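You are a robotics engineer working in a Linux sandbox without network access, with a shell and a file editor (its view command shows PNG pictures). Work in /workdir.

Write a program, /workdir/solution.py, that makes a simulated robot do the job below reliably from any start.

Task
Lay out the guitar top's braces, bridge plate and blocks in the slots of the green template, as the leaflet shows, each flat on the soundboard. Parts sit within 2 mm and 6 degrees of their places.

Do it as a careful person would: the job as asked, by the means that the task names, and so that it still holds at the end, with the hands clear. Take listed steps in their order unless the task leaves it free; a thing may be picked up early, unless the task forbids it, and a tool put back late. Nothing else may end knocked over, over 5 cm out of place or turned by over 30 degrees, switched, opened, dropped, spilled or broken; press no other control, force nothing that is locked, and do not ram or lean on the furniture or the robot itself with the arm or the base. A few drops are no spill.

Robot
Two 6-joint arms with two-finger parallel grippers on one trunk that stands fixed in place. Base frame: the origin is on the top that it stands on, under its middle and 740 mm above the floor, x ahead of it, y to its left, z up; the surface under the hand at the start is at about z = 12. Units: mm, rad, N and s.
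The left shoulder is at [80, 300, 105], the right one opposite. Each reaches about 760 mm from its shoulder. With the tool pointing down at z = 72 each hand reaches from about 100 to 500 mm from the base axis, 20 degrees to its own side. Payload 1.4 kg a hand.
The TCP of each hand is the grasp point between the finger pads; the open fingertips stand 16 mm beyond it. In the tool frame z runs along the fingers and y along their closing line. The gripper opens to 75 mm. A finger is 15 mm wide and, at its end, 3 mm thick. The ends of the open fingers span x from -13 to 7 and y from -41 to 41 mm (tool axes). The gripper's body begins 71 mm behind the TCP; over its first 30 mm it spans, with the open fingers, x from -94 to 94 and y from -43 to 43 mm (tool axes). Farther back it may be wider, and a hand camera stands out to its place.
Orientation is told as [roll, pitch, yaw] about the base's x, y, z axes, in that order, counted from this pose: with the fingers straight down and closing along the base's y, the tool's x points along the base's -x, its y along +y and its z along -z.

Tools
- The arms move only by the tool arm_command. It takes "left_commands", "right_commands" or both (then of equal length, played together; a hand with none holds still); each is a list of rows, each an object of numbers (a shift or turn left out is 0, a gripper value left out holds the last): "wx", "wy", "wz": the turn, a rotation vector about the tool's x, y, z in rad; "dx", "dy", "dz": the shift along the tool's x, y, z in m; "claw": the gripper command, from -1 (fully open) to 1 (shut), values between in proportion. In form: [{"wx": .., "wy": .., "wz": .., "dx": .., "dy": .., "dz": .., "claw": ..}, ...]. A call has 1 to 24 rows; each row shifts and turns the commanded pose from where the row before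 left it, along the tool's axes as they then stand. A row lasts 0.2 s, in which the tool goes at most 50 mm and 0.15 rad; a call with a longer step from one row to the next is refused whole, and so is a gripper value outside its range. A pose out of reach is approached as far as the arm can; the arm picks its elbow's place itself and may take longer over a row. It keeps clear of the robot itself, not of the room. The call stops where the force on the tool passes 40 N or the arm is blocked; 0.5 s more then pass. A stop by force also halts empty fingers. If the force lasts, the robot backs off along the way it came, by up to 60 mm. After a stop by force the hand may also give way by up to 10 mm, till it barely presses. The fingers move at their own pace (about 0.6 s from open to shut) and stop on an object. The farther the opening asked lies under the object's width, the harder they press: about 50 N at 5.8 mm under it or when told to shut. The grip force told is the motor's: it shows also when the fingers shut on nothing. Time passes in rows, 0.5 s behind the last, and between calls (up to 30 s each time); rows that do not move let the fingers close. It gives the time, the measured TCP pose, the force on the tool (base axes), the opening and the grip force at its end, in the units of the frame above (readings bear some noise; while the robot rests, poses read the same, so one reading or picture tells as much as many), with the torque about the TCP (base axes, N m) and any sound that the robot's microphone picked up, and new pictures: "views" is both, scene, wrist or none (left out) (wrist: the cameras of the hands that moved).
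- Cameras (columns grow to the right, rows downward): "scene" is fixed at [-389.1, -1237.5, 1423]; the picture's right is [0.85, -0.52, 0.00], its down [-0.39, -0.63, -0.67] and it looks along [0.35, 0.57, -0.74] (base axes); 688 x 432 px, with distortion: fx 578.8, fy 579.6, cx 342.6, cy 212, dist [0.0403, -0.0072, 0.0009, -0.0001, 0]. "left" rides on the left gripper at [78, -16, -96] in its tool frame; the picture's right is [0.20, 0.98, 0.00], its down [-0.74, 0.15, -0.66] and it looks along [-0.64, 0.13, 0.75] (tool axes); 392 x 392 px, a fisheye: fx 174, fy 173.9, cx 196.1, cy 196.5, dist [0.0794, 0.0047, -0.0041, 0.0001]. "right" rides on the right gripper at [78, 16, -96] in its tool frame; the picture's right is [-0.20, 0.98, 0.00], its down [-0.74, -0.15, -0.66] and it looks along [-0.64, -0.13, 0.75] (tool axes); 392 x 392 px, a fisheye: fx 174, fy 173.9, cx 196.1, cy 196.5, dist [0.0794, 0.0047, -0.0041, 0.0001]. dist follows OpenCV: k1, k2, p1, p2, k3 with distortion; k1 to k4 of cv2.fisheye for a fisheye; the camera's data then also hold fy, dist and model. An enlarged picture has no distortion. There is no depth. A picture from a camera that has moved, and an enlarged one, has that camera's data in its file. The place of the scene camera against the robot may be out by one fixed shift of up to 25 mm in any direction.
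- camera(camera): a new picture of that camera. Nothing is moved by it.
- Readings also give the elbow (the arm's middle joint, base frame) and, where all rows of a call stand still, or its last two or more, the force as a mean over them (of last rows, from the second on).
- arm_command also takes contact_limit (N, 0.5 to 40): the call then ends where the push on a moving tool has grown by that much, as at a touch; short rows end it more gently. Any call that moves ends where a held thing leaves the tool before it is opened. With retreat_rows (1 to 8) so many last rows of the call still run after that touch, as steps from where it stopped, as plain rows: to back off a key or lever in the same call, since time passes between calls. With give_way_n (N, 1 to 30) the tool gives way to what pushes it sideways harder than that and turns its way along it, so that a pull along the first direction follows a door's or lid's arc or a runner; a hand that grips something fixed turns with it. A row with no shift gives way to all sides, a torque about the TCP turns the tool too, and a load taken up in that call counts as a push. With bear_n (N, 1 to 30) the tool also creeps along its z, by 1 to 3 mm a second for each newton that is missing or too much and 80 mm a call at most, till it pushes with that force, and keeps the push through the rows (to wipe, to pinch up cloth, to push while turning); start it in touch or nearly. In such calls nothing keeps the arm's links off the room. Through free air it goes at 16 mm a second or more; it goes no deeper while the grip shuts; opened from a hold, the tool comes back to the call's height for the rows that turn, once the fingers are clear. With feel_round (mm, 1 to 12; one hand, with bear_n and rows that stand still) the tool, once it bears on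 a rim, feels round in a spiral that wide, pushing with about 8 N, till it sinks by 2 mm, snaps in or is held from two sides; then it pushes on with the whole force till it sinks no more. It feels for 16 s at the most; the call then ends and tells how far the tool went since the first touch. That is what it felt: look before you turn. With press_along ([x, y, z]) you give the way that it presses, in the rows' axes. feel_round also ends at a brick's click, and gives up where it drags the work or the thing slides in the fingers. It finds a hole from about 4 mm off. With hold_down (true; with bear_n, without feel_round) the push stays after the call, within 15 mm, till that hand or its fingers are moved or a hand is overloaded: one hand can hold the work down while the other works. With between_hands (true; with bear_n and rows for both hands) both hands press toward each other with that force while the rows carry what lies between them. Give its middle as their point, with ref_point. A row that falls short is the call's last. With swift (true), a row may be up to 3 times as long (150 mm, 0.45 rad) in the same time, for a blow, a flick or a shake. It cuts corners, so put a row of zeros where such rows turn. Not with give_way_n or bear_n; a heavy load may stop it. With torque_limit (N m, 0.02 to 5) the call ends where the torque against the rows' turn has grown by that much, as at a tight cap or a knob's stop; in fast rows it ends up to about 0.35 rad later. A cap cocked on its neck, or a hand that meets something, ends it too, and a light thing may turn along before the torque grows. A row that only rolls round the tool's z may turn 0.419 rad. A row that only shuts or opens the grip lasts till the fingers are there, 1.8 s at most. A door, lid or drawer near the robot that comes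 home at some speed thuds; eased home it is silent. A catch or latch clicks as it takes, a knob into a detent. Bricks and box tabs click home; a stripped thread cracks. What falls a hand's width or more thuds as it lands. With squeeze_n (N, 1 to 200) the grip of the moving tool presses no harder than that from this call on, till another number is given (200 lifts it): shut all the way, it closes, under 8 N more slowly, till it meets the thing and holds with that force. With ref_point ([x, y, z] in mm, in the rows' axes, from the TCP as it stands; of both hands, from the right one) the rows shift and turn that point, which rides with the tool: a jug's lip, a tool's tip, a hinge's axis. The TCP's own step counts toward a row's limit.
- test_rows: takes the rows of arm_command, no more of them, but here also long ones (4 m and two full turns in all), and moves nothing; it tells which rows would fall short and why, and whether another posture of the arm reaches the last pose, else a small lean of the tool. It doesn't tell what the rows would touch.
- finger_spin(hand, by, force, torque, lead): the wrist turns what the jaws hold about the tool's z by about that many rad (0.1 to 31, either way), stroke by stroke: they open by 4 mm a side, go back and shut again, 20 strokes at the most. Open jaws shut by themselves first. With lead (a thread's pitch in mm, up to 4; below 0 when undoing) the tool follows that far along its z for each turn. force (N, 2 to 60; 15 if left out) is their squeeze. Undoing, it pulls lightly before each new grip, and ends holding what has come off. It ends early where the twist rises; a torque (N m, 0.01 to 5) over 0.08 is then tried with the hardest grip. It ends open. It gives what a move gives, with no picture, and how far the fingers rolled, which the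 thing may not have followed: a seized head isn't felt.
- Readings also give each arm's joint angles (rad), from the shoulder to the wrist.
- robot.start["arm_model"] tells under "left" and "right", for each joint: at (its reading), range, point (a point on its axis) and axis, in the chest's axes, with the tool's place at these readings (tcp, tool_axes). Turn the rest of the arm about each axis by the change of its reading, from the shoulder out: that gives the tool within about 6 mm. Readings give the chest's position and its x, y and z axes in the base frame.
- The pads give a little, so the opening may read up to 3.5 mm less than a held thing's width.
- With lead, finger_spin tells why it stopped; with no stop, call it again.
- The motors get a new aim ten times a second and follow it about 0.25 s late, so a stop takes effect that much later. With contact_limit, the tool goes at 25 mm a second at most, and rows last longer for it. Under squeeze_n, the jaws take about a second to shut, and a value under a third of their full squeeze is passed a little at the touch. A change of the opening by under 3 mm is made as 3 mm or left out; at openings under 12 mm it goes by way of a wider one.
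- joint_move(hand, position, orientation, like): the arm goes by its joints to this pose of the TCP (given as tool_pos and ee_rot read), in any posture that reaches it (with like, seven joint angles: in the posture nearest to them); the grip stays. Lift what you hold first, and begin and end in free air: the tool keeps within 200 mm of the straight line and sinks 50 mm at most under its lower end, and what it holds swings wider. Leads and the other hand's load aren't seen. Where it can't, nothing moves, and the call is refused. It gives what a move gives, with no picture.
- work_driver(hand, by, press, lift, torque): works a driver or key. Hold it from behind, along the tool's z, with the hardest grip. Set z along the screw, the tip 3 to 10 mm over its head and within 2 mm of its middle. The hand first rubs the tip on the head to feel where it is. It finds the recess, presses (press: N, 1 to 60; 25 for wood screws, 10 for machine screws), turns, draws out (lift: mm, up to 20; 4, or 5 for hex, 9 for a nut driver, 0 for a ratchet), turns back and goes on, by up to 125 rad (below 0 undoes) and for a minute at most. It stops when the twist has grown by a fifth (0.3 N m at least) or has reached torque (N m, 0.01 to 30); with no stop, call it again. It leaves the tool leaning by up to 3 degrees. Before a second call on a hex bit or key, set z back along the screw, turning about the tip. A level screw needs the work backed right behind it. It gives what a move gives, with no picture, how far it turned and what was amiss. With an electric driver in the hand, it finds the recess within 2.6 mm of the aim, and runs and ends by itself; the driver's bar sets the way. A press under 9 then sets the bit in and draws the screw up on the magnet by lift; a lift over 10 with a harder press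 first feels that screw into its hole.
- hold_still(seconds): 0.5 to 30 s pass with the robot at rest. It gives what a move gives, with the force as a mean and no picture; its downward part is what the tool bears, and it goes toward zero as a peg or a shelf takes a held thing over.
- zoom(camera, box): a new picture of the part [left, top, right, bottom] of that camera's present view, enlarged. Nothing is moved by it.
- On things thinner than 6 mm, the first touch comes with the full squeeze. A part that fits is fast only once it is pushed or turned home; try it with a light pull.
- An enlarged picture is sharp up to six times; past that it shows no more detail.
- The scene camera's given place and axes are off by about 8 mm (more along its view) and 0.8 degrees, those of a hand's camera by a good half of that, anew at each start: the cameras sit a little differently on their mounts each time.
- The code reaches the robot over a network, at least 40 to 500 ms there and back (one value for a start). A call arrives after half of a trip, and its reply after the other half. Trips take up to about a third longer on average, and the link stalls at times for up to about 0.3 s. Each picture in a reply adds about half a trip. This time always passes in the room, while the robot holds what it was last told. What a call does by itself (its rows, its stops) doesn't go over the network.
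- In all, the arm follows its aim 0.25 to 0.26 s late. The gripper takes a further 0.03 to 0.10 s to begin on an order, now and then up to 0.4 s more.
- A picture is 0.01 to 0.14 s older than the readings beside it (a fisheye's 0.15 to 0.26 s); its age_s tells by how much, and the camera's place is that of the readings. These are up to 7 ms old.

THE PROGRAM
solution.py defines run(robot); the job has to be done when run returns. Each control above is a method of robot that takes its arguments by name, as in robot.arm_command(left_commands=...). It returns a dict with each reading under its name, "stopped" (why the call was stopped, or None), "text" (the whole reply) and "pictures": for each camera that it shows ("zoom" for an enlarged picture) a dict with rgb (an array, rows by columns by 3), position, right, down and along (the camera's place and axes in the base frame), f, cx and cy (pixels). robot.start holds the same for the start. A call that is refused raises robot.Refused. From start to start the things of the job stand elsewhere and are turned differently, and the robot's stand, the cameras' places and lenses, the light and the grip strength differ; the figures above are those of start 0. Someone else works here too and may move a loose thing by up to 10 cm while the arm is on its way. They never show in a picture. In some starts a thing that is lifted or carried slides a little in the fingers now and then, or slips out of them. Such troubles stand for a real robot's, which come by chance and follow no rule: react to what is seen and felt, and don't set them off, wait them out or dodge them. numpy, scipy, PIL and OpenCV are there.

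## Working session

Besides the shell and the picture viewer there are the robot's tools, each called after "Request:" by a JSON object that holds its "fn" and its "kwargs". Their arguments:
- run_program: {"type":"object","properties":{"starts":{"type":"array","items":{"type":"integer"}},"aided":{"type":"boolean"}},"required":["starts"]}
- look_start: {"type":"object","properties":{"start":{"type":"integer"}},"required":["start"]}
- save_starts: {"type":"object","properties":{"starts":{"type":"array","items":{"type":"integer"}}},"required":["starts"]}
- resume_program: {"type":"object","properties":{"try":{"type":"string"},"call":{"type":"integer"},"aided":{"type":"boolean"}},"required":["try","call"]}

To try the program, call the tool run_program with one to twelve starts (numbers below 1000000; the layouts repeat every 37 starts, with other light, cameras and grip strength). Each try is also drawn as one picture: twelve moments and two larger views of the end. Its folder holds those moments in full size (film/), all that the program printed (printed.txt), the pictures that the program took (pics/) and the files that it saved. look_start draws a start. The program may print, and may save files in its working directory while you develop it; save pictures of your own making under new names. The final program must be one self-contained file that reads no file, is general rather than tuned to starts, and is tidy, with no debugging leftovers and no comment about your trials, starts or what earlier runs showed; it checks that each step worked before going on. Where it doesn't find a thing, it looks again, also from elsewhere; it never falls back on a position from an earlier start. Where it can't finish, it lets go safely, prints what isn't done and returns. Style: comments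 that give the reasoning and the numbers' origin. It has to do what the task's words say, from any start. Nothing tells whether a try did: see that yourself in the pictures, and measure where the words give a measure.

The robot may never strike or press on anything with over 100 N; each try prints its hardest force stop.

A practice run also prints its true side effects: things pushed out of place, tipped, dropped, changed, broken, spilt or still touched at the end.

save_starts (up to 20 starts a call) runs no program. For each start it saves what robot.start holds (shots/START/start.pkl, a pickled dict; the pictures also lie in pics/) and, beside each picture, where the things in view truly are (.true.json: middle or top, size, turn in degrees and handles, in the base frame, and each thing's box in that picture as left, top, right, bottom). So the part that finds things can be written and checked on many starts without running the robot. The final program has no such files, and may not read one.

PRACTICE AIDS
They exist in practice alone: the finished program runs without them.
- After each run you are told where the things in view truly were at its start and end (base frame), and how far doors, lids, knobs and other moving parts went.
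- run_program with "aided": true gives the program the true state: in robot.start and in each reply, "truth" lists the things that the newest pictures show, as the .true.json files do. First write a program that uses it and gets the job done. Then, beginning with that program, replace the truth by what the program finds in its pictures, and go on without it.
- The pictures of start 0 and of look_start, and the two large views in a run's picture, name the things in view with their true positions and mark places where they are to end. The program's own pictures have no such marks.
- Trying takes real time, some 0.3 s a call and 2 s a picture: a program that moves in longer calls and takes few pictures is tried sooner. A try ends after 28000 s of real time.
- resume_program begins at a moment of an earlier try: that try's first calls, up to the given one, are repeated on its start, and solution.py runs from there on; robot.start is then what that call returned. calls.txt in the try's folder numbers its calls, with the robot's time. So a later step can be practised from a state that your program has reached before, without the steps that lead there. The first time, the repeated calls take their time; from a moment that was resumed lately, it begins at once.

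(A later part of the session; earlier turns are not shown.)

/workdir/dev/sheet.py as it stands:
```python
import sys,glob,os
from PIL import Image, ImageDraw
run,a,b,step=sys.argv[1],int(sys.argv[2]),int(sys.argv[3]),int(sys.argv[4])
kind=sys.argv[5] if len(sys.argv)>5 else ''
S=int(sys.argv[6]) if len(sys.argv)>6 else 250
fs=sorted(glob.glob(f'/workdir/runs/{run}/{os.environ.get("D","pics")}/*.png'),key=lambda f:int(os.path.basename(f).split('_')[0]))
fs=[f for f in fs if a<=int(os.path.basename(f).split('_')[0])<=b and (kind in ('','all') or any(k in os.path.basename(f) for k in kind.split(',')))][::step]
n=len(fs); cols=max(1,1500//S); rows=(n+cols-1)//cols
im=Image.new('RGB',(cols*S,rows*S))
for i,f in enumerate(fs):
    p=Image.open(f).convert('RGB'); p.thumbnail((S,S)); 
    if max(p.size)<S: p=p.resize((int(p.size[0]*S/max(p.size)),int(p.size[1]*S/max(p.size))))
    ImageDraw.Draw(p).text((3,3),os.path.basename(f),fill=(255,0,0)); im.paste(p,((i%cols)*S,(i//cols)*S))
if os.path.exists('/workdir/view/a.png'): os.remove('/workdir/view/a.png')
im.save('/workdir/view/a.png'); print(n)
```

Request:
{"fn": "run_program", "kwargs": {"starts": [89,90,91,92,93,94,95,96,98,99,100,102]}}

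```text
start 89: the program ran to its end; ended at 2026 s after 955 calls; force stops 0; side effects: none; picture: runs/057_start89/film.png
truly, at the start (base frame, mm): lower cross brace middle [377.0, -94.0, 8.0], turned 177.0 degrees; upper cross brace middle [358.0, -571.0, 8.0], turned -180.0 degrees; transverse bar middle [240.0, -52.0, 8.0], turned 2.0 degrees; flat brace middle [143.0, -114.0, 3.0], turned 15.0 degrees; long tone bar middle [262.0, -732.0, 7.0], turned 5.0 degrees; short tone bar middle [275.0, -652.0, 7.0], turned -32.0 degrees; long finger brace middle [196.0, 83.0, 6.0], turned -56.0 degrees; short finger brace middle [404.0, 102.0, 6.0], turned 148.0 degrees; long finger brace middle [49.0, -495.0, 6.0], turned -51.0 degrees; short finger brace middle [504.0, -669.0, 6.0], turned 168.0 degrees; bridge plate middle [419.0, -697.0, 10.0], turned 0.0 degrees; neck block middle [114.0, 20.0, 29.0], turned -45.0 degrees; end block middle [350.0, 51.0, 33.0], turned -25.0 degrees; pickup cover middle [429.0, 240.0, 12.0], turned -95.0 degrees; maple spacer middle [359.0, 285.0, 5.0], turned -93.0 degrees; pole piece middle [299.0, 295.0, 19.0], turned -90.0 degrees
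truly, at the end (base frame, mm): lower cross brace middle [382.0, -358.0, 23.0], turned -45.0 degrees; upper cross brace middle [325.0, -359.0, 23.0], turned -135.0 degrees; transverse bar middle [354.0, -216.0, 23.0], turned 0.0 degrees; long tone bar middle [342.0, -455.0, 22.0], turned -160.0 degrees; short tone bar middle [384.0, -482.0, 22.0], turned 20.0 degrees; long finger brace middle [268.0, -362.0, 21.0], turned 135.0 degrees; short finger brace middle [242.0, -401.0, 21.0], turned 135.0 degrees; long finger brace middle [440.0, -362.0, 21.0], turned 45.0 degrees; short finger brace middle [467.0, -401.0, 21.0], turned -136.0 degrees; bridge plate middle [354.0, -389.0, 17.0], turned -90.0 degrees; neck block middle [354.0, -167.0, 44.0], turned 90.0 degrees; end block middle [354.0, -539.0, 48.0], turned -90.0 degrees; bar magnet middle [247.0, 430.0, 5.0], turned -86.0 degrees; pickup base plate middle [254.0, 595.0, 18.0], turned -90.0 degrees; pole piece middle [254.0, 295.0, 19.0], turned -90.0 degrees; pole piece middle [299.0, 295.0, 19.0], turned -90.0 degrees
All parts sit in their slots.

start 90: the program ran to its end; ended at 1777 s after 931 calls; force stops 0; side effects: none; picture: runs/057_start90/film.png
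truly, at the start (base frame, mm): lower cross brace middle [381.0, -21.0, 8.0], turned 2.0 degrees; upper cross brace middle [341.0, -473.0, 8.0], turned 3.0 degrees; transverse bar middle [445.0, 34.0, 8.0], turned 5.0 degrees; flat brace middle [302.0, 136.0, 3.0], turned -15.0 degrees; long tone bar middle [245.0, -630.0, 7.0], turned 178.0 degrees; short tone bar middle [85.0, -486.0, 7.0], turned -149.0 degrees; long finger brace middle [153.0, 212.0, 6.0], turned 118.0 degrees; short finger brace middle [254.0, 30.0, 6.0], turned -147.0 degrees; long finger brace middle [423.0, -725.0, 6.0], turned 157.0 degrees; short finger brace middle [266.0, -567.0, 6.0], turned -73.0 degrees; bridge plate middle [422.0, -594.0, 10.0], turned -2.0 degrees; neck block middle [482.0, 233.0, 29.0], turned 53.0 degrees; end block middle [407.0, 100.0, 33.0], turned 2.0 degrees; pickup cover middle [429.0, 340.0, 12.0], turned -95.0 degrees; maple spacer middle [359.0, 285.0, 5.0], turned -87.0 degrees; pole piece middle [299.0, 315.0, 19.0], turned -90.0 degrees
truly, at the end (base frame, mm): lower cross brace middle [382.0, -258.0, 23.0], turned -45.0 degrees; upper cross brace middle [325.0, -259.0, 23.0], turned -135.0 degrees; transverse bar middle [354.0, -116.0, 23.0], turned 0.0 degrees; flat brace middle [353.0, -93.0, 18.0], turned 180.0 degrees; long tone bar middle [341.0, -355.0, 22.0], turned -160.0 degrees; short tone bar middle [383.0, -383.0, 22.0], turned 20.0 degrees; long finger brace middle [267.0, -262.0, 21.0], turned 135.0 degrees; short finger brace middle [242.0, -302.0, 21.0], turned 135.0 degrees; long finger brace middle [440.0, -263.0, 21.0], turned -135.0 degrees; short finger brace middle [466.0, -302.0, 21.0], turned 45.0 degrees; bridge plate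 middle [355.0, -289.0, 17.0], turned -91.0 degrees; neck block middle [354.0, -67.0, 44.0], turned 90.0 degrees; end block middle [354.0, -439.0, 48.0], turned -90.0 degrees; bar magnet middle [247.0, 530.0, 5.0], turned -86.0 degrees; maple spacer middle [359.0, 385.0, 5.0], turned -93.0 degrees; maple spacer middle [359.0, 285.0, 5.0], turned -87.0 degrees
All parts sit in their slots.

start 91: the program ran to its end; ended at 12837 s after 4825 calls; force stops 48, the hardest at 60 N; side effects: pu cover was pushed out of place; pickup leaflet was pushed out of place; picture: runs/057_start91/film.png
truly, at the start (base frame, mm): lower cross brace middle [230.0, 120.0, 8.0], turned -180.0 degrees; upper cross brace middle [167.0, -504.0, 8.0], turned 171.0 degrees; transverse bar middle [172.0, -9.0, 8.0], turned 176.0 degrees; flat brace middle [222.0, 61.0, 4.0], turned 15.0 degrees; long tone bar middle [61.0, -636.0, 7.0], turned -80.0 degrees; short tone bar middle [351.0, -542.0, 7.0], turned 114.0 degrees; long finger brace middle [111.0, 195.0, 6.0], turned 30.0 degrees; short finger brace middle [303.0, 167.0, 6.0], turned -60.0 degrees; long finger brace middle [155.0, -585.0, 6.0], turned -9.0 degrees; short finger brace middle [491.0, -528.0, 6.0], turned -154.0 degrees; bridge plate middle [421.0, -598.0, 10.0], turned 5.0 degrees; neck block middle [580.0, 91.0, 29.0], turned 83.0 degrees; end block middle [500.0, 157.0, 33.0], turned -17.0 degrees; pickup cover middle [429.0, 340.0, 12.0], turned -95.0 degrees; maple spacer middle [359.0, 285.0, 5.0], turned -87.0 degrees; pole piece middle [299.0, 315.0, 19.0], turned -90.0 degrees
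truly, at the end (base frame, mm): lower cross brace middle [230.0, 120.0, 8.0], turned -180.0 degrees; upper cross brace middle [167.0, -504.0, 8.0], turned 171.0 degrees; transverse bar middle [353.0, -116.0, 23.0], turned 180.0 degrees; flat brace middle [222.0, 61.0, 4.0], turned 15.0 degrees; long tone bar middle [342.0, -355.0, 22.0], turned 20.0 degrees; short tone bar middle [384.0, -382.0, 22.0], turned -160.0 degrees; long finger brace middle [111.0, 195.0, 6.0], turned 30.0 degrees; short finger brace middle [303.0, 167.0, 6.0], turned -60.0 degrees; long finger brace middle [441.0, -262.0, 21.0], turned 45.0 degrees; short finger brace middle [466.0, -302.0, 21.0], turned -135.0 degrees; bridge plate middle [354.0, -289.0, 17.0], turned -90.0 degrees; neck block middle [548.0, -121.0, 13.0], turned -33.0 degrees; end block middle [494.0, 156.0, 33.0], turned -3.0 degrees; pole piece middle [254.0, 275.0, 19.0], turned -90.0 degrees; pole piece middle [299.0, 275.0, 19.0], turned -90.0 degrees; pole piece middle [254.0, 315.0, 19.0], turned -90.0 degrees
Setback with the short finger brace: the short finger brace is not where it was.
Setback with the end block: the end block is not where it was.
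Setback with the long finger brace: the left arm was stopped: row 1 (row 1: the arm would meet the robot's body; short by 4.0 mm and 0.035 rad).
n.py", line 1566, in travel
    self.park(self.other(arm))
    ~~~~~~~~~^^^^^^^^^^^^^^^^^
  File "solution.py", line 1561, in park
    arm.follow(self.space.route(arm, arm.folded()), rest=0)
    ~~~~~~~~~~^^^^^^^^^^^^^^^^^^^^^^^^^^^^^^^^^^^^^^^^^^^^^
  File "solution.py", line 1041, in follow
    self.send([*aims, *[aims[-1]] * rest])
    ~~~~~~~~~^^^^^^^^^^^^^^^^^^^^^^^^^^^^^
  File "solution.py", line 1010, in send
    reason = self.play(aims[first:first + 24], opening, **options)
  File "solution.py", line 992, in play
    reply = self.robot.arm_command(**{f"{self.side}_commands": rows}, **options)
  File "solution.py", line 2613, in call
    if time.time()-DEV.t0>DEV.limit or os.path.exists('/workdir/STOP'): raise RuntimeError('real time is up')
                                                                        ^^^^^^^^^^^^^^^^^^^^^^^^^^^^^^^^^^^^^
RuntimeError: real time is up

start 92: the program ran to its end; ended at 1922 s after 1012 calls; force stops 0; side effects: none; picture: runs/057_start92/film.png
truly, at the start (base frame, mm): lower cross brace middle [460.0, 72.0, 8.0], turned 172.0 degrees; upper cross brace middle [184.0, -536.0, 8.0], turned 110.0 degrees; transverse bar middle [579.0, 232.0, 8.0], turned -20.0 degrees; flat brace middle [269.0, 136.0, 3.0], turned 15.0 degrees; long tone bar middle [363.0, -615.0, 7.0], turned 24.0 degrees; short tone bar middle [584.0, -475.0, 7.0], turned 27.0 degrees; long finger brace middle [31.0, 123.0, 6.0], turned -108.0 degrees; short finger brace middle [152.0, 32.0, 6.0], turned -10.0 degrees; long finger brace middle [317.0, -522.0, 6.0], turned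 -178.0 degrees; short finger brace middle [262.0, -420.0, 6.0], turned -95.0 degrees; bridge plate middle [419.0, -497.0, 10.0], turned 0.0 degrees; neck block middle [294.0, 318.0, 29.0], turned 4.0 degrees; end block middle [422.0, 245.0, 33.0], turned -41.0 degrees; maple spacer middle [359.0, 385.0, 5.0], turned -87.0 degrees; pole piece middle [299.0, 375.0, 19.0], turned -90.0 degrees; pickup cover middle [429.0, 440.0, 12.0], turned -95.0 degrees
truly, at the end (base frame, mm): lower cross brace middle [382.0, -158.0, 23.0], turned -45.0 degrees; upper cross brace middle [326.0, -159.0, 23.0], turned -135.0 degrees; transverse bar middle [355.0, -16.0, 23.0], turned 0.0 degrees; flat brace middle [353.0, 7.0, 18.0], turned 180.0 degrees; long tone bar middle [342.0, -256.0, 22.0], turned 20.0 degrees; short tone bar middle [385.0, -282.0, 22.0], turned 20.0 degrees; neck block middle [354.0, 33.0, 44.0], turned -90.0 degrees; end block middle [354.0, -338.0, 48.0], turned 90.0 degrees; pole piece middle [254.0, 455.0, 19.0], turned -90.0 degrees; pole piece middle [254.0, 415.0, 19.0], turned -90.0 degrees; pole piece middle [254.0, 375.0, 19.0], turned -90.0 degrees; pole piece middle [299.0, 455.0, 19.0], turned -90.0 degrees; pole piece middle [299.0, 495.0, 19.0], turned -90.0 degrees; pole piece middle [299.0, 415.0, 19.0], turned -90.0 degrees; pole piece middle [299.0, 375.0, 19.0], turned -90.0 degrees; maple spacer middle [359.0, 485.0, 5.0], turned -93.0 degrees
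All parts sit in their slots.

start 93: the program ran to its end; ended at 1654 s after 913 calls; force stops 0; side effects: none; picture: runs/057_start93/film.png
truly, at the start (base frame, mm): lower cross brace middle [257.0, -2.0, 8.0], turned 1.0 degrees; upper cross brace middle [181.0, -550.0, 8.0], turned 87.0 degrees; transverse bar middle [580.0, 165.0, 8.0], turned 86.0 degrees; flat brace middle [194.0, 65.0, 8.0], turned 17.0 degrees; long tone bar middle [508.0, -604.0, 7.0], turned -63.0 degrees; short tone bar middle [296.0, -589.0, 7.0], turned -16.0 degrees; long finger brace middle [357.0, 186.0, 6.0], turned 64.0 degrees; short finger brace middle [418.0, 5.0, 6.0], turned -93.0 degrees; long finger brace middle [244.0, -688.0, 6.0], turned 137.0 degrees; short finger brace middle [397.0, -706.0, 6.0], turned -158.0 degrees; bridge plate middle [424.0, -594.0, 10.0], turned -2.0 degrees; neck block middle [463.0, 10.0, 29.0], turned -8.0 degrees; end block middle [434.0, 144.0, 33.0], turned -24.0 degrees; pickup cover middle [429.0, 340.0, 12.0], turned -95.0 degrees; maple spacer middle [359.0, 285.0, 5.0], turned -87.0 degrees; pole piece middle [299.0, 315.0, 19.0], turned -90.0 degrees
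truly, at the end (base frame, mm): lower cross brace middle [382.0, -258.0, 23.0], turned -45.0 degrees; upper cross brace middle [325.0, -259.0, 23.0], turned -135.0 degrees; transverse bar middle [353.0, -116.0, 23.0], turned -180.0 degrees; flat brace middle [353.0, -93.0, 18.0], turned 0.0 degrees; long tone bar middle [342.0, -355.0, 22.0], turned 20.0 degrees; short tone bar middle [384.0, -382.0, 22.0], turned 20.0 degrees; long finger brace middle [441.0, -262.0, 21.0], turned 45.0 degrees; short finger brace middle [467.0, -302.0, 21.0], turned -134.0 degrees; long finger brace middle [268.0, -263.0, 21.0], turned 136.0 degrees; short finger brace middle [242.0, -302.0, 21.0], turned 135.0 degrees; bridge plate middle [354.0, -289.0, 17.0], turned -90.0 degrees; neck block middle [354.0, -67.0, 44.0], turned -90.0 degrees; end block middle [354.0, -439.0, 48.0], turned -90.0 degrees; pole piece middle [299.0, 395.0, 19.0], turned -90.0 degrees; pole piece middle [254.0, 315.0, 19.0], turned -90.0 degrees; pole piece middle [299.0, 355.0, 19.0], turned -90.0 degrees
All parts sit in their slots.

start 94: the program ran to its end; ended at 2079 s after 929 calls; force stops 0; side effects: none; picture: runs/057_start94/film.png
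truly, at the start (base frame, mm): lower cross brace middle [87.0, -86.0, 8.0], turned 98.0 degrees; upper cross brace middle [421.0, -599.0, 8.0], turned 96.0 degrees; transverse bar middle [173.0, 97.0, 8.0], turned 0.0 degrees; flat brace middle [164.0, 143.0, 10.0], turned 8.0 degrees; long tone bar middle [70.0, -481.0, 7.0], turned 112.0 degrees; short tone bar middle [72.0, -625.0, 7.0], turned -156.0 degrees; long finger brace middle [464.0, 56.0, 6.0], turned -150.0 degrees; short finger brace middle [180.0, 31.0, 6.0], turned -137.0 degrees; long finger brace middle [292.0, -472.0, 6.0], turned -28.0 degrees; short finger brace middle [279.0, -530.0, 6.0], turned 41.0 degrees; bridge plate middle [369.0, -547.0, 10.0], turned 0.0 degrees; neck block middle [232.0, 237.0, 29.0], turned -110.0 degrees; end block middle [441.0, 179.0, 33.0], turned -44.0 degrees; pickup cover middle [379.0, 390.0, 12.0], turned -95.0 degrees; maple spacer middle [309.0, 335.0, 5.0], turned -87.0 degrees; pole piece middle [249.0, 325.0, 19.0], turned -90.0 degrees
truly, at the end (base frame, mm): lower cross brace middle [333.0, -209.0, 23.0], turned -45.0 degrees; upper cross brace middle [275.0, -209.0, 23.0], turned -135.0 degrees; transverse bar middle [304.0, -66.0, 23.0], turned 0.0 degrees; flat brace middle [303.0, -43.0, 18.0], turned -180.0 degrees; long tone bar middle [293.0, -305.0, 22.0], turned -160.0 degrees; short tone bar middle [333.0, -332.0, 22.0], turned 20.0 degrees; long finger brace middle [390.0, -212.0, 21.0], turned -135.0 degrees; short finger brace middle [191.0, -251.0, 21.0], turned 135.0 degrees; long finger brace middle [218.0, -213.0, 21.0], turned 135.0 degrees; short finger brace middle [417.0, -251.0, 21.0], turned -135.0 degrees; bridge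 plate middle [304.0, -239.0, 17.0], turned -90.0 degrees; neck block middle [304.0, -18.0, 44.0], turned -90.0 degrees; end block middle [304.0, -388.0, 48.0], turned 90.0 degrees; pole piece middle [204.0, 445.0, 19.0], turned -90.0 degrees; pole piece middle [204.0, 405.0, 19.0], turned -90.0 degrees; pole piece middle [204.0, 365.0, 19.0], turned -90.0 degrees
Setback with the long finger brace: the long finger brace is not where it was.
All parts sit in their slots.

start 95: the program ran to its end; ended at 2067 s after 913 calls; force stops 0; side effects: none; picture: runs/057_start95/film.png
truly, at the start (base frame, mm): lower cross brace middle [233.0, -92.0, 8.0], turned 4.0 degrees; upper cross brace middle [398.0, -603.0, 8.0], turned 3.0 degrees; transverse bar middle [147.0, 84.0, 8.0], turned -22.0 degrees; flat brace middle [380.0, -28.0, 3.0], turned 3.0 degrees; long tone bar middle [514.0, -720.0, 7.0], turned 111.0 degrees; short tone bar middle [37.0, -525.0, 7.0], turned -61.0 degrees; long finger brace middle [453.0, -93.0, 6.0], turned -125.0 degrees; short finger brace middle [148.0, -22.0, 6.0], turned -165.0 degrees; long finger brace middle [128.0, -731.0, 6.0], turned -173.0 degrees; short finger brace middle [345.0, -733.0, 6.0], turned -35.0 degrees; bridge plate middle [419.0, -697.0, 10.0], turned 0.0 degrees; neck block middle [297.0, 109.0, 29.0], turned 96.0 degrees; end block middle [396.0, 48.0, 33.0], turned 8.0 degrees; pickup cover middle [429.0, 240.0, 12.0], turned -95.0 degrees; maple spacer middle [359.0, 285.0, 5.0], turned -93.0 degrees; pole piece middle [299.0, 295.0, 19.0], turned -90.0 degrees
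truly, at the end (base frame, mm): lower cross brace middle [382.0, -358.0, 23.0], turned -45.0 degrees; upper cross brace middle [325.0, -359.0, 23.0], turned -135.0 degrees; transverse bar middle [353.0, -216.0, 23.0], turned 0.0 degrees; flat brace middle [354.0, -193.0, 18.0], turned 0.0 degrees; long tone bar middle [341.0, -455.0, 22.0], turned 20.0 degrees; short tone bar middle [384.0, -482.0, 22.0], turned 20.0 degrees; long finger brace middle [440.0, -363.0, 21.0], turned -135.0 degrees; short finger brace middle [241.0, -401.0, 21.0], turned 135.0 degrees; long finger brace middle [268.0, -363.0, 21.0], turned -45.0 degrees; short finger brace middle [467.0, -401.0, 21.0], turned 45.0 degrees; bridge plate middle [354.0, -389.0, 17.0], turned -90.0 degrees; neck block middle [354.0, -168.0, 44.0], turned 90.0 degrees; end block middle [354.0, -538.0, 48.0], turned -90.0 degrees; bar magnet middle [247.0, 430.0, 5.0], turned -86.0 degrees; pickup base plate middle [254.0, 595.0, 18.0], turned -90.0 degrees; pole piece middle [299.0, 295.0, 19.0], turned -90.0 degrees
All parts sit in their slots.

start 96: the program ran to its end; ended at 1883 s after 999 calls; force stops 0; side effects: none; picture: runs/057_start96/film.png
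truly, at the start (base frame, mm): lower cross brace middle [408.0, -109.0, 8.0], turned -5.0 degrees; upper cross brace middle [300.0, -575.0, 8.0], turned -4.0 degrees; transverse bar middle [104.0, -110.0, 8.0], turned 28.0 degrees; flat brace middle [176.0, -15.0, 8.0], turned -10.0 degrees; long tone bar middle [199.0, -641.0, 7.0], turned 3.0 degrees; short tone bar middle [296.0, -721.0, 7.0], turned 141.0 degrees; long finger brace middle [524.0, 10.0, 6.0], turned -170.0 degrees; short finger brace middle [406.0, -13.0, 6.0], turned -27.0 degrees; long finger brace middle [94.0, -762.0, 6.0], turned -37.0 degrees; short finger brace middle [389.0, -791.0, 6.0], turned 60.0 degrees; bridge plate middle [419.0, -697.0, 10.0], turned 0.0 degrees; neck block middle [561.0, 85.0, 29.0], turned 146.0 degrees; end block middle [369.0, 59.0, 33.0], turned -19.0 degrees; pickup cover middle [429.0, 240.0, 12.0], turned -95.0 degrees; maple spacer middle [359.0, 285.0, 5.0], turned -93.0 degrees; pole piece middle [299.0, 295.0, 19.0], turned -90.0 degrees
truly, at the end (base frame, mm): lower cross brace middle [382.0, -358.0, 23.0], turned -45.0 degrees; upper cross brace middle [326.0, -358.0, 23.0], turned -135.0 degrees; transverse bar middle [354.0, -216.0, 23.0], turned 0.0 degrees; long tone bar middle [342.0, -455.0, 22.0], turned -160.0 degrees; short tone bar middle [383.0, -482.0, 22.0], turned -160.0 degrees; long finger brace middle [440.0, -363.0, 21.0], turned -135.0 degrees; short finger brace middle [466.0, -401.0, 21.0], turned 45.0 degrees; long finger brace middle [268.0, -363.0, 21.0], turned -45.0 degrees; short finger brace middle [242.0, -402.0, 21.0], turned 135.0 degrees; bridge plate middle [354.0, -389.0, 17.0], turned -91.0 degrees; end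 block middle [354.0, -539.0, 48.0], turned -90.0 degrees; bar magnet middle [247.0, 430.0, 5.0], turned -86.0 degrees; pickup base plate middle [254.0, 595.0, 18.0], turned -90.0 degrees; wound coil middle [334.0, 595.0, 6.0], turned -94.0 degrees; wound coil middle [394.0, 595.0, 6.0], turned -86.0 degrees
Setback with the bridge plate: something lies under the fingers beside the bridge plate.
All parts sit in their slots.

start 98: the program ran to its end; ended at 2038 s after 938 calls; force stops 0; side effects: none; picture: runs/057_start98/film.png
truly, at the start (base frame, mm): lower cross brace middle [360.0, -7.0, 8.0], turned 9.0 degrees; upper cross brace middle [380.0, -488.0, 8.0], turned -175.0 degrees; transverse bar middle [286.0, 46.0, 8.0], turned -3.0 degrees; flat brace middle [399.0, 143.0, 3.0], turned -8.0 degrees; long tone bar middle [65.0, -484.0, 7.0], turned -78.0 degrees; short tone bar middle [154.0, -577.0, 7.0], turned -97.0 degrees; long finger brace middle [181.0, 118.0, 6.0], turned 58.0 degrees; short finger brace middle [122.0, -77.0, 6.0], turned 66.0 degrees; long finger brace middle [326.0, -653.0, 6.0], turned -108.0 degrees; short finger brace middle [189.0, -473.0, 6.0], turned 160.0 degrees; bridge plate middle [419.0, -597.0, 10.0], turned 0.0 degrees; neck block middle [116.0, 67.0, 29.0], turned -53.0 degrees; end block middle [553.0, 113.0, 33.0], turned -34.0 degrees; pickup cover middle [429.0, 340.0, 12.0], turned -95.0 degrees; maple spacer middle [359.0, 285.0, 5.0], turned -87.0 degrees; pole piece middle [299.0, 315.0, 19.0], turned -90.0 degrees
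truly, at the end (base frame, mm): lower cross brace middle [382.0, -258.0, 23.0], turned -45.0 degrees; upper cross brace middle [325.0, -259.0, 23.0], turned -135.0 degrees; transverse bar middle [355.0, -116.0, 23.0], turned 0.0 degrees; flat brace middle [353.0, -93.0, 18.0], turned 180.0 degrees; long tone bar middle [341.0, -356.0, 22.0], turned 20.0 degrees; short tone bar middle [383.0, -382.0, 22.0], turned 20.0 degrees; long finger brace middle [267.0, -262.0, 21.0], turned -45.0 degrees; short finger brace middle [241.0, -301.0, 21.0], turned -45.0 degrees; long finger brace middle [440.0, -263.0, 21.0], turned 45.0 degrees; short finger brace middle [467.0, -302.0, 21.0], turned -135.0 degrees; bridge plate middle [354.0, -289.0, 17.0], turned -90.0 degrees; neck block middle [354.0, -67.0, 44.0], turned 89.0 degrees; end block middle [354.0, -439.0, 48.0], turned -90.0 degrees; pickup base plate middle [254.0, 695.0, 18.0], turned -90.0 degrees; maple spacer middle [359.0, 285.0, 5.0], turned -87.0 degrees
All parts sit in their slots.

start 99: the program ran to its end; ended at 2118 s after 1145 calls; force stops 0; side effects: none; picture: runs/057_start99/film.png
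truly, at the start (base frame, mm): lower cross brace middle [363.0, 4.0, 8.0], turned 179.0 degrees; upper cross brace middle [349.0, -488.0, 8.0], turned 1.0 degrees; transverse bar middle [326.0, 54.0, 8.0], turned 3.0 degrees; flat brace middle [327.0, 146.0, 3.0], turned 25.0 degrees; long tone bar middle [287.0, -587.0, 7.0], turned 43.0 degrees; short tone bar middle [133.0, -488.0, 7.0], turned -53.0 degrees; long finger brace middle [471.0, 114.0, 6.0], turned 108.0 degrees; short finger brace middle [455.0, 199.0, 6.0], turned -136.0 degrees; long finger brace middle [276.0, -739.0, 6.0], turned -101.0 degrees; short finger brace middle [570.0, -572.0, 6.0], turned -29.0 degrees; bridge plate middle [419.0, -597.0, 10.0], turned 0.0 degrees; neck block middle [597.0, -23.0, 29.0], turned -125.0 degrees; end block middle [558.0, 125.0, 33.0], turned -30.0 degrees; pickup cover middle [429.0, 340.0, 12.0], turned -95.0 degrees; maple spacer middle [359.0, 285.0, 5.0], turned -87.0 degrees; pole piece middle [299.0, 315.0, 19.0], turned -90.0 degrees
truly, at the end (base frame, mm): lower cross brace middle [382.0, -258.0, 23.0], turned -45.0 degrees; upper cross brace middle [325.0, -259.0, 23.0], turned -135.0 degrees; transverse bar middle [353.0, -116.0, 23.0], turned 0.0 degrees; flat brace middle [355.0, -93.0, 18.0], turned 0.0 degrees; long tone bar middle [341.0, -355.0, 22.0], turned 20.0 degrees; short tone bar middle [383.0, -382.0, 22.0], turned 20.0 degrees; long finger brace middle [440.0, -263.0, 21.0], turned -135.0 degrees; short finger brace middle [241.0, -301.0, 21.0], turned -45.0 degrees; long finger brace middle [268.0, -263.0, 21.0], turned -44.0 degrees; short finger brace middle [467.0, -301.0, 21.0], turned 45.0 degrees; bridge plate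 middle [354.0, -289.0, 17.0], turned -90.0 degrees; neck block middle [354.0, -67.0, 44.0], turned 90.0 degrees; end block middle [354.0, -438.0, 48.0], turned 90.0 degrees; pickup base plate middle [254.0, 695.0, 18.0], turned -90.0 degrees; pole piece middle [299.0, 275.0, 19.0], turned -90.0 degrees; maple spacer middle [359.0, 385.0, 5.0], turned -93.0 degrees
All parts sit in their slots.

start 100: the program ran to its end; ended at 1997 s after 1008 calls; force stops 0; side effects: none; picture: runs/057_start100/film.png
truly, at the start (base frame, mm): lower cross brace middle [352.0, -20.0, 8.0], turned 6.0 degrees; upper cross brace middle [338.0, -488.0, 8.0], turned -2.0 degrees; transverse bar middle [314.0, 44.0, 8.0], turned 0.0 degrees; flat brace middle [250.0, 120.0, 3.0], turned -2.0 degrees; long tone bar middle [197.0, -602.0, 7.0], turned 148.0 degrees; short tone bar middle [388.0, -755.0, 7.0], turned -167.0 degrees; long finger brace middle [51.0, -121.0, 6.0], turned -79.0 degrees; short finger brace middle [124.0, 77.0, 6.0], turned 180.0 degrees; long finger brace middle [173.0, -381.0, 6.0], turned -118.0 degrees; short finger brace middle [480.0, -672.0, 6.0], turned -89.0 degrees; bridge plate middle [419.0, -597.0, 10.0], turned 0.0 degrees; neck block middle [499.0, 75.0, 29.0], turned -7.0 degrees; end block middle [385.0, 186.0, 33.0], turned -20.0 degrees; pickup cover middle [429.0, 340.0, 12.0], turned -95.0 degrees; maple spacer middle [359.0, 285.0, 5.0], turned -87.0 degrees; pole piece middle [299.0, 315.0, 19.0], turned -90.0 degrees
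truly, at the end (base frame, mm): lower cross brace middle [382.0, -258.0, 23.0], turned -45.0 degrees; upper cross brace middle [326.0, -258.0, 23.0], turned -135.0 degrees; transverse bar middle [353.0, -116.0, 23.0], turned 0.0 degrees; flat brace middle [353.0, -93.0, 18.0], turned 0.0 degrees; long tone bar middle [341.0, -355.0, 22.0], turned -160.0 degrees; short tone bar middle [383.0, -382.0, 22.0], turned 20.0 degrees; long finger brace middle [440.0, -263.0, 21.0], turned 45.0 degrees; short finger brace middle [466.0, -301.0, 21.0], turned 45.0 degrees; bridge plate middle [355.0, -289.0, 17.0], turned -91.0 degrees; neck block middle [354.0, -68.0, 44.0], turned 90.0 degrees; end block middle [354.0, -439.0, 48.0], turned -90.0 degrees; pole piece middle [254.0, 275.0, 19.0], turned -90.0 degrees; pole piece middle [299.0, 275.0, 19.0], turned -90.0 degrees; maple spacer middle [359.0, 385.0, 5.0], turned -93.0 degrees; maple spacer middle [359.0, 285.0, 5.0], turned -87.0 degrees
All parts sit in their slots.

start 102: the program ran to its end; ended at 2091 s after 1118 calls; force stops 0; side effects: none; picture: runs/057_start102/film.png
truly, at the start (base frame, mm): lower cross brace middle [421.0, 8.0, 8.0], turned -15.0 degrees; upper cross brace middle [349.0, -500.0, 8.0], turned 0.0 degrees; transverse bar middle [387.0, 162.0, 8.0], turned -89.0 degrees; flat brace middle [278.0, 104.0, 8.0], turned 9.0 degrees; long tone bar middle [295.0, -474.0, 7.0], turned -179.0 degrees; short tone bar middle [107.0, -506.0, 7.0], turned 86.0 degrees; long finger brace middle [444.0, 81.0, 6.0], turned -26.0 degrees; short finger brace middle [89.0, -24.0, 6.0], turned -74.0 degrees; long finger brace middle [647.0, -535.0, 6.0], turned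 -143.0 degrees; short finger brace middle [474.0, -563.0, 6.0], turned -60.0 degrees; bridge plate middle [419.0, -597.0, 10.0], turned 0.0 degrees; neck block middle [613.0, 24.0, 29.0], turned -122.0 degrees; end block middle [316.0, 165.0, 33.0], turned -45.0 degrees; pickup cover middle [429.0, 340.0, 12.0], turned -95.0 degrees; maple spacer middle [359.0, 285.0, 5.0], turned -87.0 degrees; pole piece middle [299.0, 315.0, 19.0], turned -90.0 degrees
truly, at the end (base frame, mm): lower cross brace middle [382.0, -258.0, 23.0], turned -45.0 degrees; upper cross brace middle [325.0, -258.0, 23.0], turned -135.0 degrees; transverse bar middle [355.0, -116.0, 23.0], turned 180.0 degrees; flat brace middle [354.0, -93.0, 18.0], turned 180.0 degrees; long tone bar middle [341.0, -355.0, 22.0], turned -160.0 degrees; short tone bar middle [383.0, -382.0, 22.0], turned -160.0 degrees; long finger brace middle [268.0, -263.0, 21.0], turned -45.0 degrees; short finger brace middle [241.0, -302.0, 21.0], turned -45.0 degrees; long finger brace middle [440.0, -262.0, 21.0], turned -135.0 degrees; short finger brace middle [467.0, -302.0, 21.0], turned 45.0 degrees; bridge plate middle [354.0, -289.0, 17.0], turned -90.0 degrees; neck block middle [354.0, -67.0, 44.0], turned -90.0 degrees; end block middle [354.0, -438.0, 48.0], turned -90.0 degrees; bar magnet middle [247.0, 530.0, 5.0], turned -86.0 degrees; pole piece middle [254.0, 275.0, 19.0], turned -90.0 degrees; pickup base plate middle [254.0, 695.0, 18.0], turned -90.0 degrees
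Setback with the flat brace: the flat brace is not where it was.
All parts sit in their slots.
```

```bash
cd /workdir
grep -v -E '^\[[0-9]+\] (glide|box|route|settle)' runs/057_start91/log.txt | head -75 | cut -c1-190
```

```text
[6] mount left 0.93 [-5.46 2.98 -6.13 0.21 -0.48 -0.5 ]
[13] mount right 1.0 [0.56 0.49 -3.94 0.15 -0.18 0.65]
[39] sight right 0.91 521 [-41.14 -46.37 -18.06 -2.56 -2.16 4.06]
[42] sight right 0.96 733 [-1.74 4.07 8.04 1.57 0.06 -0.12]
[45] sight right 0.92 342 [-2.69 -1.88 -1.87 -0.66 0.73 0.45]
[47] sight right 0.91 586 [0.52 0.03 -0.5 -0.18 -0.01 -0.21]
[51] sight left 0.88 776 [-0.16 -14.38 -12.96 -3.74 0.91 -1.41]
[53] sight left 0.68 413 [1.42 3.33 0.36 0.39 -0.15 0.16]
[56] sight left 0.75 352 [-3.58 5.04 0.24 0.39 1.09 0.3 ]
[58] sight left 0.81 231 [-2.41 1.95 -2.43 -0.28 0.36 0.32]
[64] recognise pale [151. -2. 7.] 185 [('transverse bar', 0.88, 0.93, [0.7, -0.1, -0.2]), ('long tone bar', 2.46, 0.65, [0.8, 0.4, -0.2]), ('transverse bar', 2.16, 0.7, [1.2, 90.2, 0.3])]
[75] recognise red [334. 536. 20.] 102 [('end block', 3.22, 0.39, [6.6, -4.0, 1.0]), ('end block', 3.31, 0.35, [-6.7, -0.2, -0.1]), ('end block', 2.97, 0.45, [5.4, 89.8, 0.6])]
[91] STOPPED stopped in row 8 (left hand): the force on the tool passed its limit at 49 N (the readings are from after the stop); the commanded pose is now the measured one
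[92] stop stopped in row 8 (left hand): the force on the tool passed its limit at 49 N (the readings are from after the stop); the commanded pose is now the measured one
[94] stop the hand is far from its aim
[96] stop the hand is far from its aim
[122] recognise red [658. 500. 20.] 95 [('bridge plate', 2.91, 0.47, [2.4, 4.4, -7.0]), ('bridge plate', 2.8, 0.52, [5.2, -11.9, -20.2]), ('neck block', 2.79, 0.46, [15.7, -19.6, 13.9])]
[127] recognise red [599. 668. 20.] 100 [('end block', 2.8, 0.47, [29.9, -80.5, -57.9]), ('bridge plate', 3.28, 0.4, [-7.3, 0.9, 3.8]), ('end block', 2.85, 0.45, [37.4, -77.6, -58.0])]
[130] recognise red [688. 612. 20.] 100 [('end block', 2.52, 0.61, [9.4, 93.4, -54.5]), ('end block', 2.99, 0.47, [-11.6, -9.8, -9.7]), ('bridge plate', 3.35, 0.4, [-4.8, 0.0, -0.4])]
[141] stop the hand is far from its aim
[143] stop the hand is far from its aim
[145] stop the hand is far from its aim
[147] STOPPED stopped in row 5 (left hand): the force on the tool passed its limit at 41 N (the readings are from after the stop); the commanded pose is now the measured one
[147] stop the hand is far from its aim
[149] stop the hand is far from its aim
[151] stop the hand is far from its aim
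[167] recognise red [594. 644. 20.] 102 [('end block', 2.5, 0.53, [-0.7, -20.8, -10.8]), ('end block', 2.62, 0.49, [9.8, -19.5, -13.5]), ('neck block', 2.84, 0.45, [3.3, -19.1, -8.2])]
[176] recognise red [594. 648. 20.] 101 [('end block', 2.91, 0.43, [53.1, -55.5, -62.6]), ('end block', 2.93, 0.42, [36.3, -61.8, -62.6]), ('end block', 3.1, 0.41, [3.0, -25.2, 10.9])]
[187] recognise pale [356. -542. 7.] 131 [('short tone bar', 0.14, 1.0, [3.4, 0.0, 0.0]), ('flat brace', 1.79, 0.7, [-11.9, -0.6, 0.2]), ('flat brace', 1.88, 0.69, [-11.6, 0.1, 0.7])]
[193] recognise pale [191. -510. 7.] 280 [('lower cross brace', 0.97, 0.92, [3.8, -0.3, 0.2]), ('lower cross brace', 2.4, 0.66, [5.2, 90.0, -0.1])]
[194] notch [-0.01 -0.01 0.5 -0.02] [172.6 -504. 3.7 -0.2 0.2 170.8]
[197] recognise pale [162. -588. 7.] 59 [('long finger brace', 0.44, 1.0, [4.7, 0.1, -0.8]), ('maple spacer', 1.72, 0.74, [1.3, 89.7, -0.1]), ('maple spacer', 2.41, 0.68, [-3.3, 0.5, -0.1])]
[200] recognise pale [63. -645. 7.] 173 [('long tone bar', 0.72, 1.0, [6.0, -0.3, 0.2]), ('long tone bar', 2.15, 0.78, [8.7, 89.7, -0.2])]
[203] recognise red [423. -596. 20.] 107 [('bridge plate', 0.75, 0.93, [10.3, 0.2, 0.6]), ('bridge plate', 0.79, 0.93, [10.2, 0.4, 0.5])]
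[206] recognise pale [498. -526. 7.] 40 [('short finger brace', 0.34, 1.0, [3.4, 0.0, -0.1]), ('short finger brace', 2.03, 0.67, [6.3, 89.6, -0.6]), ('long finger brace', 2.96, 0.45, [0.6, 0
[224] stop the hand is far from its aim
[228] STOPPED stopped in row 4 (right hand): the force on the tool passed its limit at 45 N (the readings are from after the stop); the commanded pose is now the measured one
[229] stop stopped in row 4 (right hand): the force on the tool passed its limit at 45 N (the readings are from after the stop); the commanded pose is now the measured one
[247] recognise red [337. 532. 20.] 102 [('end block', 3.24, 0.38, [2.2, -0.3, -0.3]), ('end block', 3.25, 0.36, [8.7, -2.0, 1.6]), ('neck block', 3.3, 0.36, [-2.6, -0.1, 0.2])]
[273] recognise red [591. 650. 20.] 102 [('end block', 2.57, 0.5, [27.6, -18.9, 6.4]), ('end block', 2.72, 0.49, [32.3, -71.4, -70.1]), ('end block', 2.76, 0.47, [30.4, -69.1, -70.1])]
[329] recognise red [647. 638. 20.] 86 [('neck block', 2.59, 0.49, [2.0, -6.9, -18.4]), ('end block', 2.64, 0.53, [31.2, -155.4, -72.1]), ('end block', 2.81, 0.5, [49.8, -149.1, -75.6])]
[334] recognise red [591. 650. 20.] 109 [('neck block', 2.77, 0.47, [18.6, -7.2, -45.8]), ('end block', 3.27, 0.39, [16.2, -4.6, -28.6]), ('end block', 3.4, 0.35, [37.2, -168.1, -63.4])]
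[340] stop the hand is far from its aim
[343] stop the hand is far from its aim
[345] stop the hand is far from its aim
[347] stop the hand is far from its aim
[419] recognise red [593. 651. 20.] 105 [('end block', 2.48, 0.51, [14.3, -28.3, 2.1]), ('end block', 2.63, 0.49, [15.3, -28.4, 5.4]), ('end block', 2.64, 0.49, [20.0, -28.4, 3.4])]
[422] recognise red [600. 646. 20.] 111 [('end block', 2.32, 0.55, [21.5, -41.5, 6.7]), ('end block', 3.42, 0.32, [38.0, -84.9, -61.5]), ('end block', 3.45, 0.32, [34.4, 107.5, -19.5])]
[425] recognise red [602. 642. 20.] 110 [('end block', 3.38, 0.36, [33.8, -97.0, -72.5]), ('neck block', 3.39, 0.37, [22.4, 90.3, 15.1]), ('neck block', 3.53, 0.33, [29.7, 114.4, 9.3])]
[435] recognise red [599. 655. 20.] 100 [('end block', 2.44, 0.53, [14.4, -33.6, -15.6]), ('end block', 3.04, 0.41, [31.7, -97.5, -55.9]), ('end block', 3.33, 0.39, [-2.0, -9.6, -19.3])]
[468] recognise red [598. 647. 20.] 109 [('neck block', 3.52, 0.33, [11.0, -10.4, -1.2]), ('end block', 3.47, 0.34, [17.6, -20.7, 3.3]), ('neck block', 3.35, 0.36, [6.7, -30.4, 8.4])]
[520] explore [590. 400. 0.]
[522] explore [360. 510. 0.]
[527] recognise red [337. 527. 20.] 100 [('end block', 3.21, 0.38, [-3.2, -0.3, -0.4]), ('end block', 3.24, 0.36, [-1.8, -0.6, 0.2]), ('end block', 3.23, 0.39, [8.3, -3.7, 2.5])]
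[531] recognise red [595. 651. 20.] 104 [('end block', 2.68, 0.51, [17.8, -27.2, 3.6]), ('end block', 3.29, 0.38, [11.9, -7.6, -7.3]), ('end block', 2.94, 0.43, [32.6, -74.5, -62.4])]
[544] sight right 0.95 360 [0.73 -2.09 0.1 -0. -0.19 0.03]
[556] sight right 1.0 62 [-1.1 0.24 -0.22 -0.32 0.39 0.23]
[558] sight right 0.0 0 [-0. 0. 0. 0. 0. -0.]
[560] sight right 0.89 359 [-1.27 0.23 -0.1 0.16 0.58 0.15]
[563] sight left 0.0 0 [-0. 0. 0. 0. 0. -0.]
[566] recognise red [351. 529. 20.] 101 [('neck block', 2.56, 0.55, [46.7, 78.8, -85.8]), ('neck block', 3.04, 0.47, [-13.9, -0.5, 0.1]), ('end block', 2.81, 0.51, [8.3, 90.4, -0.1])]
[569] recognise red [602. 643. 20.] 105 [('end block', 3.28, 0.39, [10.9, -39.7, -13.2]), ('end block', 3.34, 0.35, [21.8, -53.0, -37.7]), ('end block', 3.47, 0.35, [47.2, -135.3, -57.4])]
[581] recognise red [701. 490. 20.] 108 [('end block', 2.7, 0.49, [18.3, -36.4, -7.7]), ('end block', 2.91, 0.47, [19.1, -33.7, -0.2]), ('end block', 3.09, 0.5, [18.9, -34.0, 3.8])]
[582] STOPPED stopped in row 5 (left hand): the force on the tool passed its limit at 48 N (the readings are from after the stop); the commanded pose is now the measured one
[583] stop stopped in row 5 (left hand): the force on the tool passed its limit at 48 N (the readings are from after the stop); the commanded pose is now the measured one
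[584] STOPPED stopped in row 5 (left hand): the force on the tool passed its limit at 47 N (the readings are from after the stop); the commanded pose is now the measured one
[585] stop stopped in row 5 (left hand): the force on the tool passed its limit at 47 N (the readings are from after the stop); the commanded pose is now the measured one
[587] stop the hand is far from its aim
[600] recognise red [603. 669. 20.] 108 [('end block', 3.6, 0.31, [40.8, 110.5, -22.4]), ('end block', 3.68, 0.28, [33.8, -71.6, -44.4]), ('end block', 3.7, 0.3, [8.6, 101.5, -44.5])]
[625] recognise red [602. 453. 20.] 82 [('end block', 2.46, 0.54, [9.7, 16.0, -34.3]), ('end block', 2.96, 0.41, [28.4, 24.7, -56.1])]
[657] sight right 0.0 0 [-0. 0. 0. 0. 0. -0.]
[661] sight left 0.0 0 [-0. 0. 0. 0. 0. -0.]
[663] sight left 0.0 0 [-0. 0. 0. 0. 0. -0.]
[668] recognise red [609. 671. 20.] 99 [('end block', 3.33, 0.38, [15.3, -25.3, -14.5]), ('neck block', 3.49, 0.31, [21.3, -32.0, -22.3]), ('end block', 3.53, 0.35, [3.6, 75.8, -40.4])]
[671] sight right 1.0 75 [0.86 1.85 -2.28 -0.23 0.1 -0.17]
```

```bash
cd /workdir; grep -h 'mount' runs/057_*/log.txt | cut -c1-70 | head -24; sed -n '14,75p' runs/057_start91/log.txt | grep -v box | cut -c1-170 | head -48; D=my python dev/sheet.py 057_start91 0 100 1 left,zoom 214
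```

```text
[6] mount left 0.97 [9.33 -0.47 -9.52 -0.27 -0.71 -0.42]
[13] mount right 0.99 [7.57 -4.88 -4.05 0.01 -0.07 0.35]
[6] mount left 0.96 [-2.6 2.86 -3.23 -0.49 -0.27 -0.29]
[13] mount right 0.96 [3.12 2.87 -3.94 0.24 -0.47 0.22]
[6] mount left 0.98 [1.83 -0.33 3.6 -0.62 -0.35 -0.18]
[13] mount right 0.96 [1.42 1.78 -3.99 0.35 -0.43 0.45]
[6] mount left 0.95 [4.29 -1.84 -5.43 -0.19 -0.08 -0.39]
[13] mount right 1.0 [1.4 0.46 0.61 -0.01 -0.33 0.37]
[6] mount left 0.93 [-5.46 2.98 -6.13 0.21 -0.48 -0.5 ]
[13] mount right 1.0 [0.56 0.49 -3.94 0.15 -0.18 0.65]
[6] mount left 0.84 [-3.89 -1.51 2.06 -0.53 -0.49 -0.45]
[13] mount right 1.0 [2.75 -1.48 -5.02 0.47 -0.49 -0.01]
[6] mount left 0.94 [5.81 -0.46 -10.7 -0.81 -0.31 -0.55]
[13] mount right 0.97 [-9.16 -3.75 2.98 0.13 -0.56 0.46]
[6] mount left 1.0 [1.71 3.3 -8.93 -0.62 -0.4 -0.38]
[13] mount right 0.99 [2.59 0.56 -2.33 0.38 -0.23 0.17]
[6] mount left 0.99 [1.46 0.16 -1.87 -0.29 0.25 0.1 ]
[13] mount right 0.99 [0.79 -4.01 -2.69 0.85 -0.11 0.76]
[6] mount left 1.0 [2.11 -5.1 -0.03 -0.38 -0.52 -0.28]
[13] mount right 0.99 [0.12 5.4 -1.95 -0. 0.1 0.21]
[6] mount left 1.0 [1.93 -4.95 -2.79 -0.47 -0.9 -0.31]
[13] mount right 0.99 [-1.6 3.03 3.18 -0.05 -0.2 -0.17]
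[6] mount left 0.98 [1.89 -2.88 -7.47 -0.58 -0.22 0.1 ]
[13] mount right 0.99 [-5.11 -0.63 5.55 0.44 -0.59 0.23]
[45] sight right 0.92 342 [-2.69 -1.88 -1.87 -0.66 0.73 0.45]
[47] sight right 0.91 586 [0.52 0.03 -0.5 -0.18 -0.01 -0.21]
[51] sight left 0.88 776 [-0.16 -14.38 -12.96 -3.74 0.91 -1.41]
[53] sight left 0.68 413 [1.42 3.33 0.36 0.39 -0.15 0.16]
[56] sight left 0.75 352 [-3.58 5.04 0.24 0.39 1.09 0.3 ]
[58] sight left 0.81 231 [-2.41 1.95 -2.43 -0.28 0.36 0.32]
[64] recognise pale [151. -2. 7.] 185 [('transverse bar', 0.88, 0.93, [0.7, -0.1, -0.2]), ('long tone bar', 2.46, 0.65, [0.8, 0.4, -0.2]), ('transverse bar', 2.16, 0.7, [
[75] recognise red [334. 536. 20.] 102 [('end block', 3.22, 0.39, [6.6, -4.0, 1.0]), ('end block', 3.31, 0.35, [-6.7, -0.2, -0.1]), ('end block', 2.97, 0.45, [5.4, 89.8, 
[91] STOPPED stopped in row 8 (left hand): the force on the tool passed its limit at 49 N (the readings are from after the stop); the commanded pose is now the measured o
[92] stop stopped in row 8 (left hand): the force on the tool passed its limit at 49 N (the readings are from after the stop); the commanded pose is now the measured one
[94] stop the hand is far from its aim
[96] stop the hand is far from its aim
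[101] settle [4.24 -8.14 -0.74 0.48 0.6 -0.89]
[107] settle [7.37 -4.7 -4.82 0.22 2.37 -2.92]
[122] recognise red [658. 500. 20.] 95 [('bridge plate', 2.91, 0.47, [2.4, 4.4, -7.0]), ('bridge plate', 2.8, 0.52, [5.2, -11.9, -20.2]), ('neck block', 2.79, 0.46, [15.7
[127] recognise red [599. 668. 20.] 100 [('end block', 2.8, 0.47, [29.9, -80.5, -57.9]), ('bridge plate', 3.28, 0.4, [-7.3, 0.9, 3.8]), ('end block', 2.85, 0.45, [37.4, -
[130] recognise red [688. 612. 20.] 100 [('end block', 2.52, 0.61, [9.4, 93.4, -54.5]), ('end block', 2.99, 0.47, [-11.6, -9.8, -9.7]), ('bridge plate', 3.35, 0.4, [-4.8,
[141] stop the hand is far from its aim
[143] stop the hand is far from its aim
[145] stop the hand is far from its aim
[147] STOPPED stopped in row 5 (left hand): the force on the tool passed its limit at 41 N (the readings are from after the stop); the commanded pose is now the measured 
[147] stop the hand is far from its aim
[149] stop the hand is far from its aim
[151] stop the hand is far from its aim
[154] settle [6.03 -0.14 4.47 0.18 1.17 2.08]
[158] settle [-3.44 9.46 -5.17 -2.41 -0.09 0.12]
[162] settle [3.78 -4.26 3.44 2.23 0.94 0.35]
[167] recognise red [594. 644. 20.] 102 [('end block', 2.5, 0.53, [-0.7, -20.8, -10.8]), ('end block', 2.62, 0.49, [9.8, -19.5, -13.5]), ('neck block', 2.84, 0.45, [3.3, 
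[173] settle [-0.98 1.3 0.97 -0.09 -0.18 -0.17]
[176] recognise red [594. 648. 20.] 101 [('end block', 2.91, 0.43, [53.1, -55.5, -62.6]), ('end block', 2.93, 0.42, [36.3, -61.8, -62.6]), ('end block', 3.1, 0.41, [3.0, 
[187] recognise pale [356. -542. 7.] 131 [('short tone bar', 0.14, 1.0, [3.4, 0.0, 0.0]), ('flat brace', 1.79, 0.7, [-11.9, -0.6, 0.2]), ('flat brace', 1.88, 0.69, [-11.6
[193] recognise pale [191. -510. 7.] 280 [('lower cross brace', 0.97, 0.92, [3.8, -0.3, 0.2]), ('lower cross brace', 2.4, 0.66, [5.2, 90.0, -0.1])]
[194] notch [-0.01 -0.01 0.5 -0.02] [172.6 -504. 3.7 -0.2 0.2 170.8]
[197] recognise pale [162. -588. 7.] 59 [('long finger brace', 0.44, 1.0, [4.7, 0.1, -0.8]), ('maple spacer', 1.72, 0.74, [1.3, 89.7, -0.1]), ('maple spacer', 2.41, 0.68,
[200] recognise pale [63. -645. 7.] 173 [('long tone bar', 0.72, 1.0, [6.0, -0.3, 0.2]), ('long tone bar', 2.15, 0.78, [8.7, 89.7, -0.2])]
[203] recognise red [423. -596. 20.] 107 [('bridge plate', 0.75, 0.93, [10.3, 0.2, 0.6]), ('bridge plate', 0.79, 0.93, [10.2, 0.4, 0.5])]
[206] recognise pale [498. -526. 7.] 40 [('short finger brace', 0.34, 1.0, [3.4, 0.0, -0.1]), ('short finger brace', 2.03, 0.67, [6.3, 89.6, -0.6]), ('long finger brace',
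[224] stop the hand is far from its aim
[227] settle [-2.44 2.63 -17.19 0.49 1.26 0.48]
[228] STOPPED stopped in row 4 (right hand): the force on the tool passed its limit at 45 N (the readings are from after the stop); the commanded pose is now the measured
[229] stop stopped in row 4 (right hand): the force on the tool passed its limit at 45 N (the readings are from after the stop); the commanded pose is now the measured on
33
```

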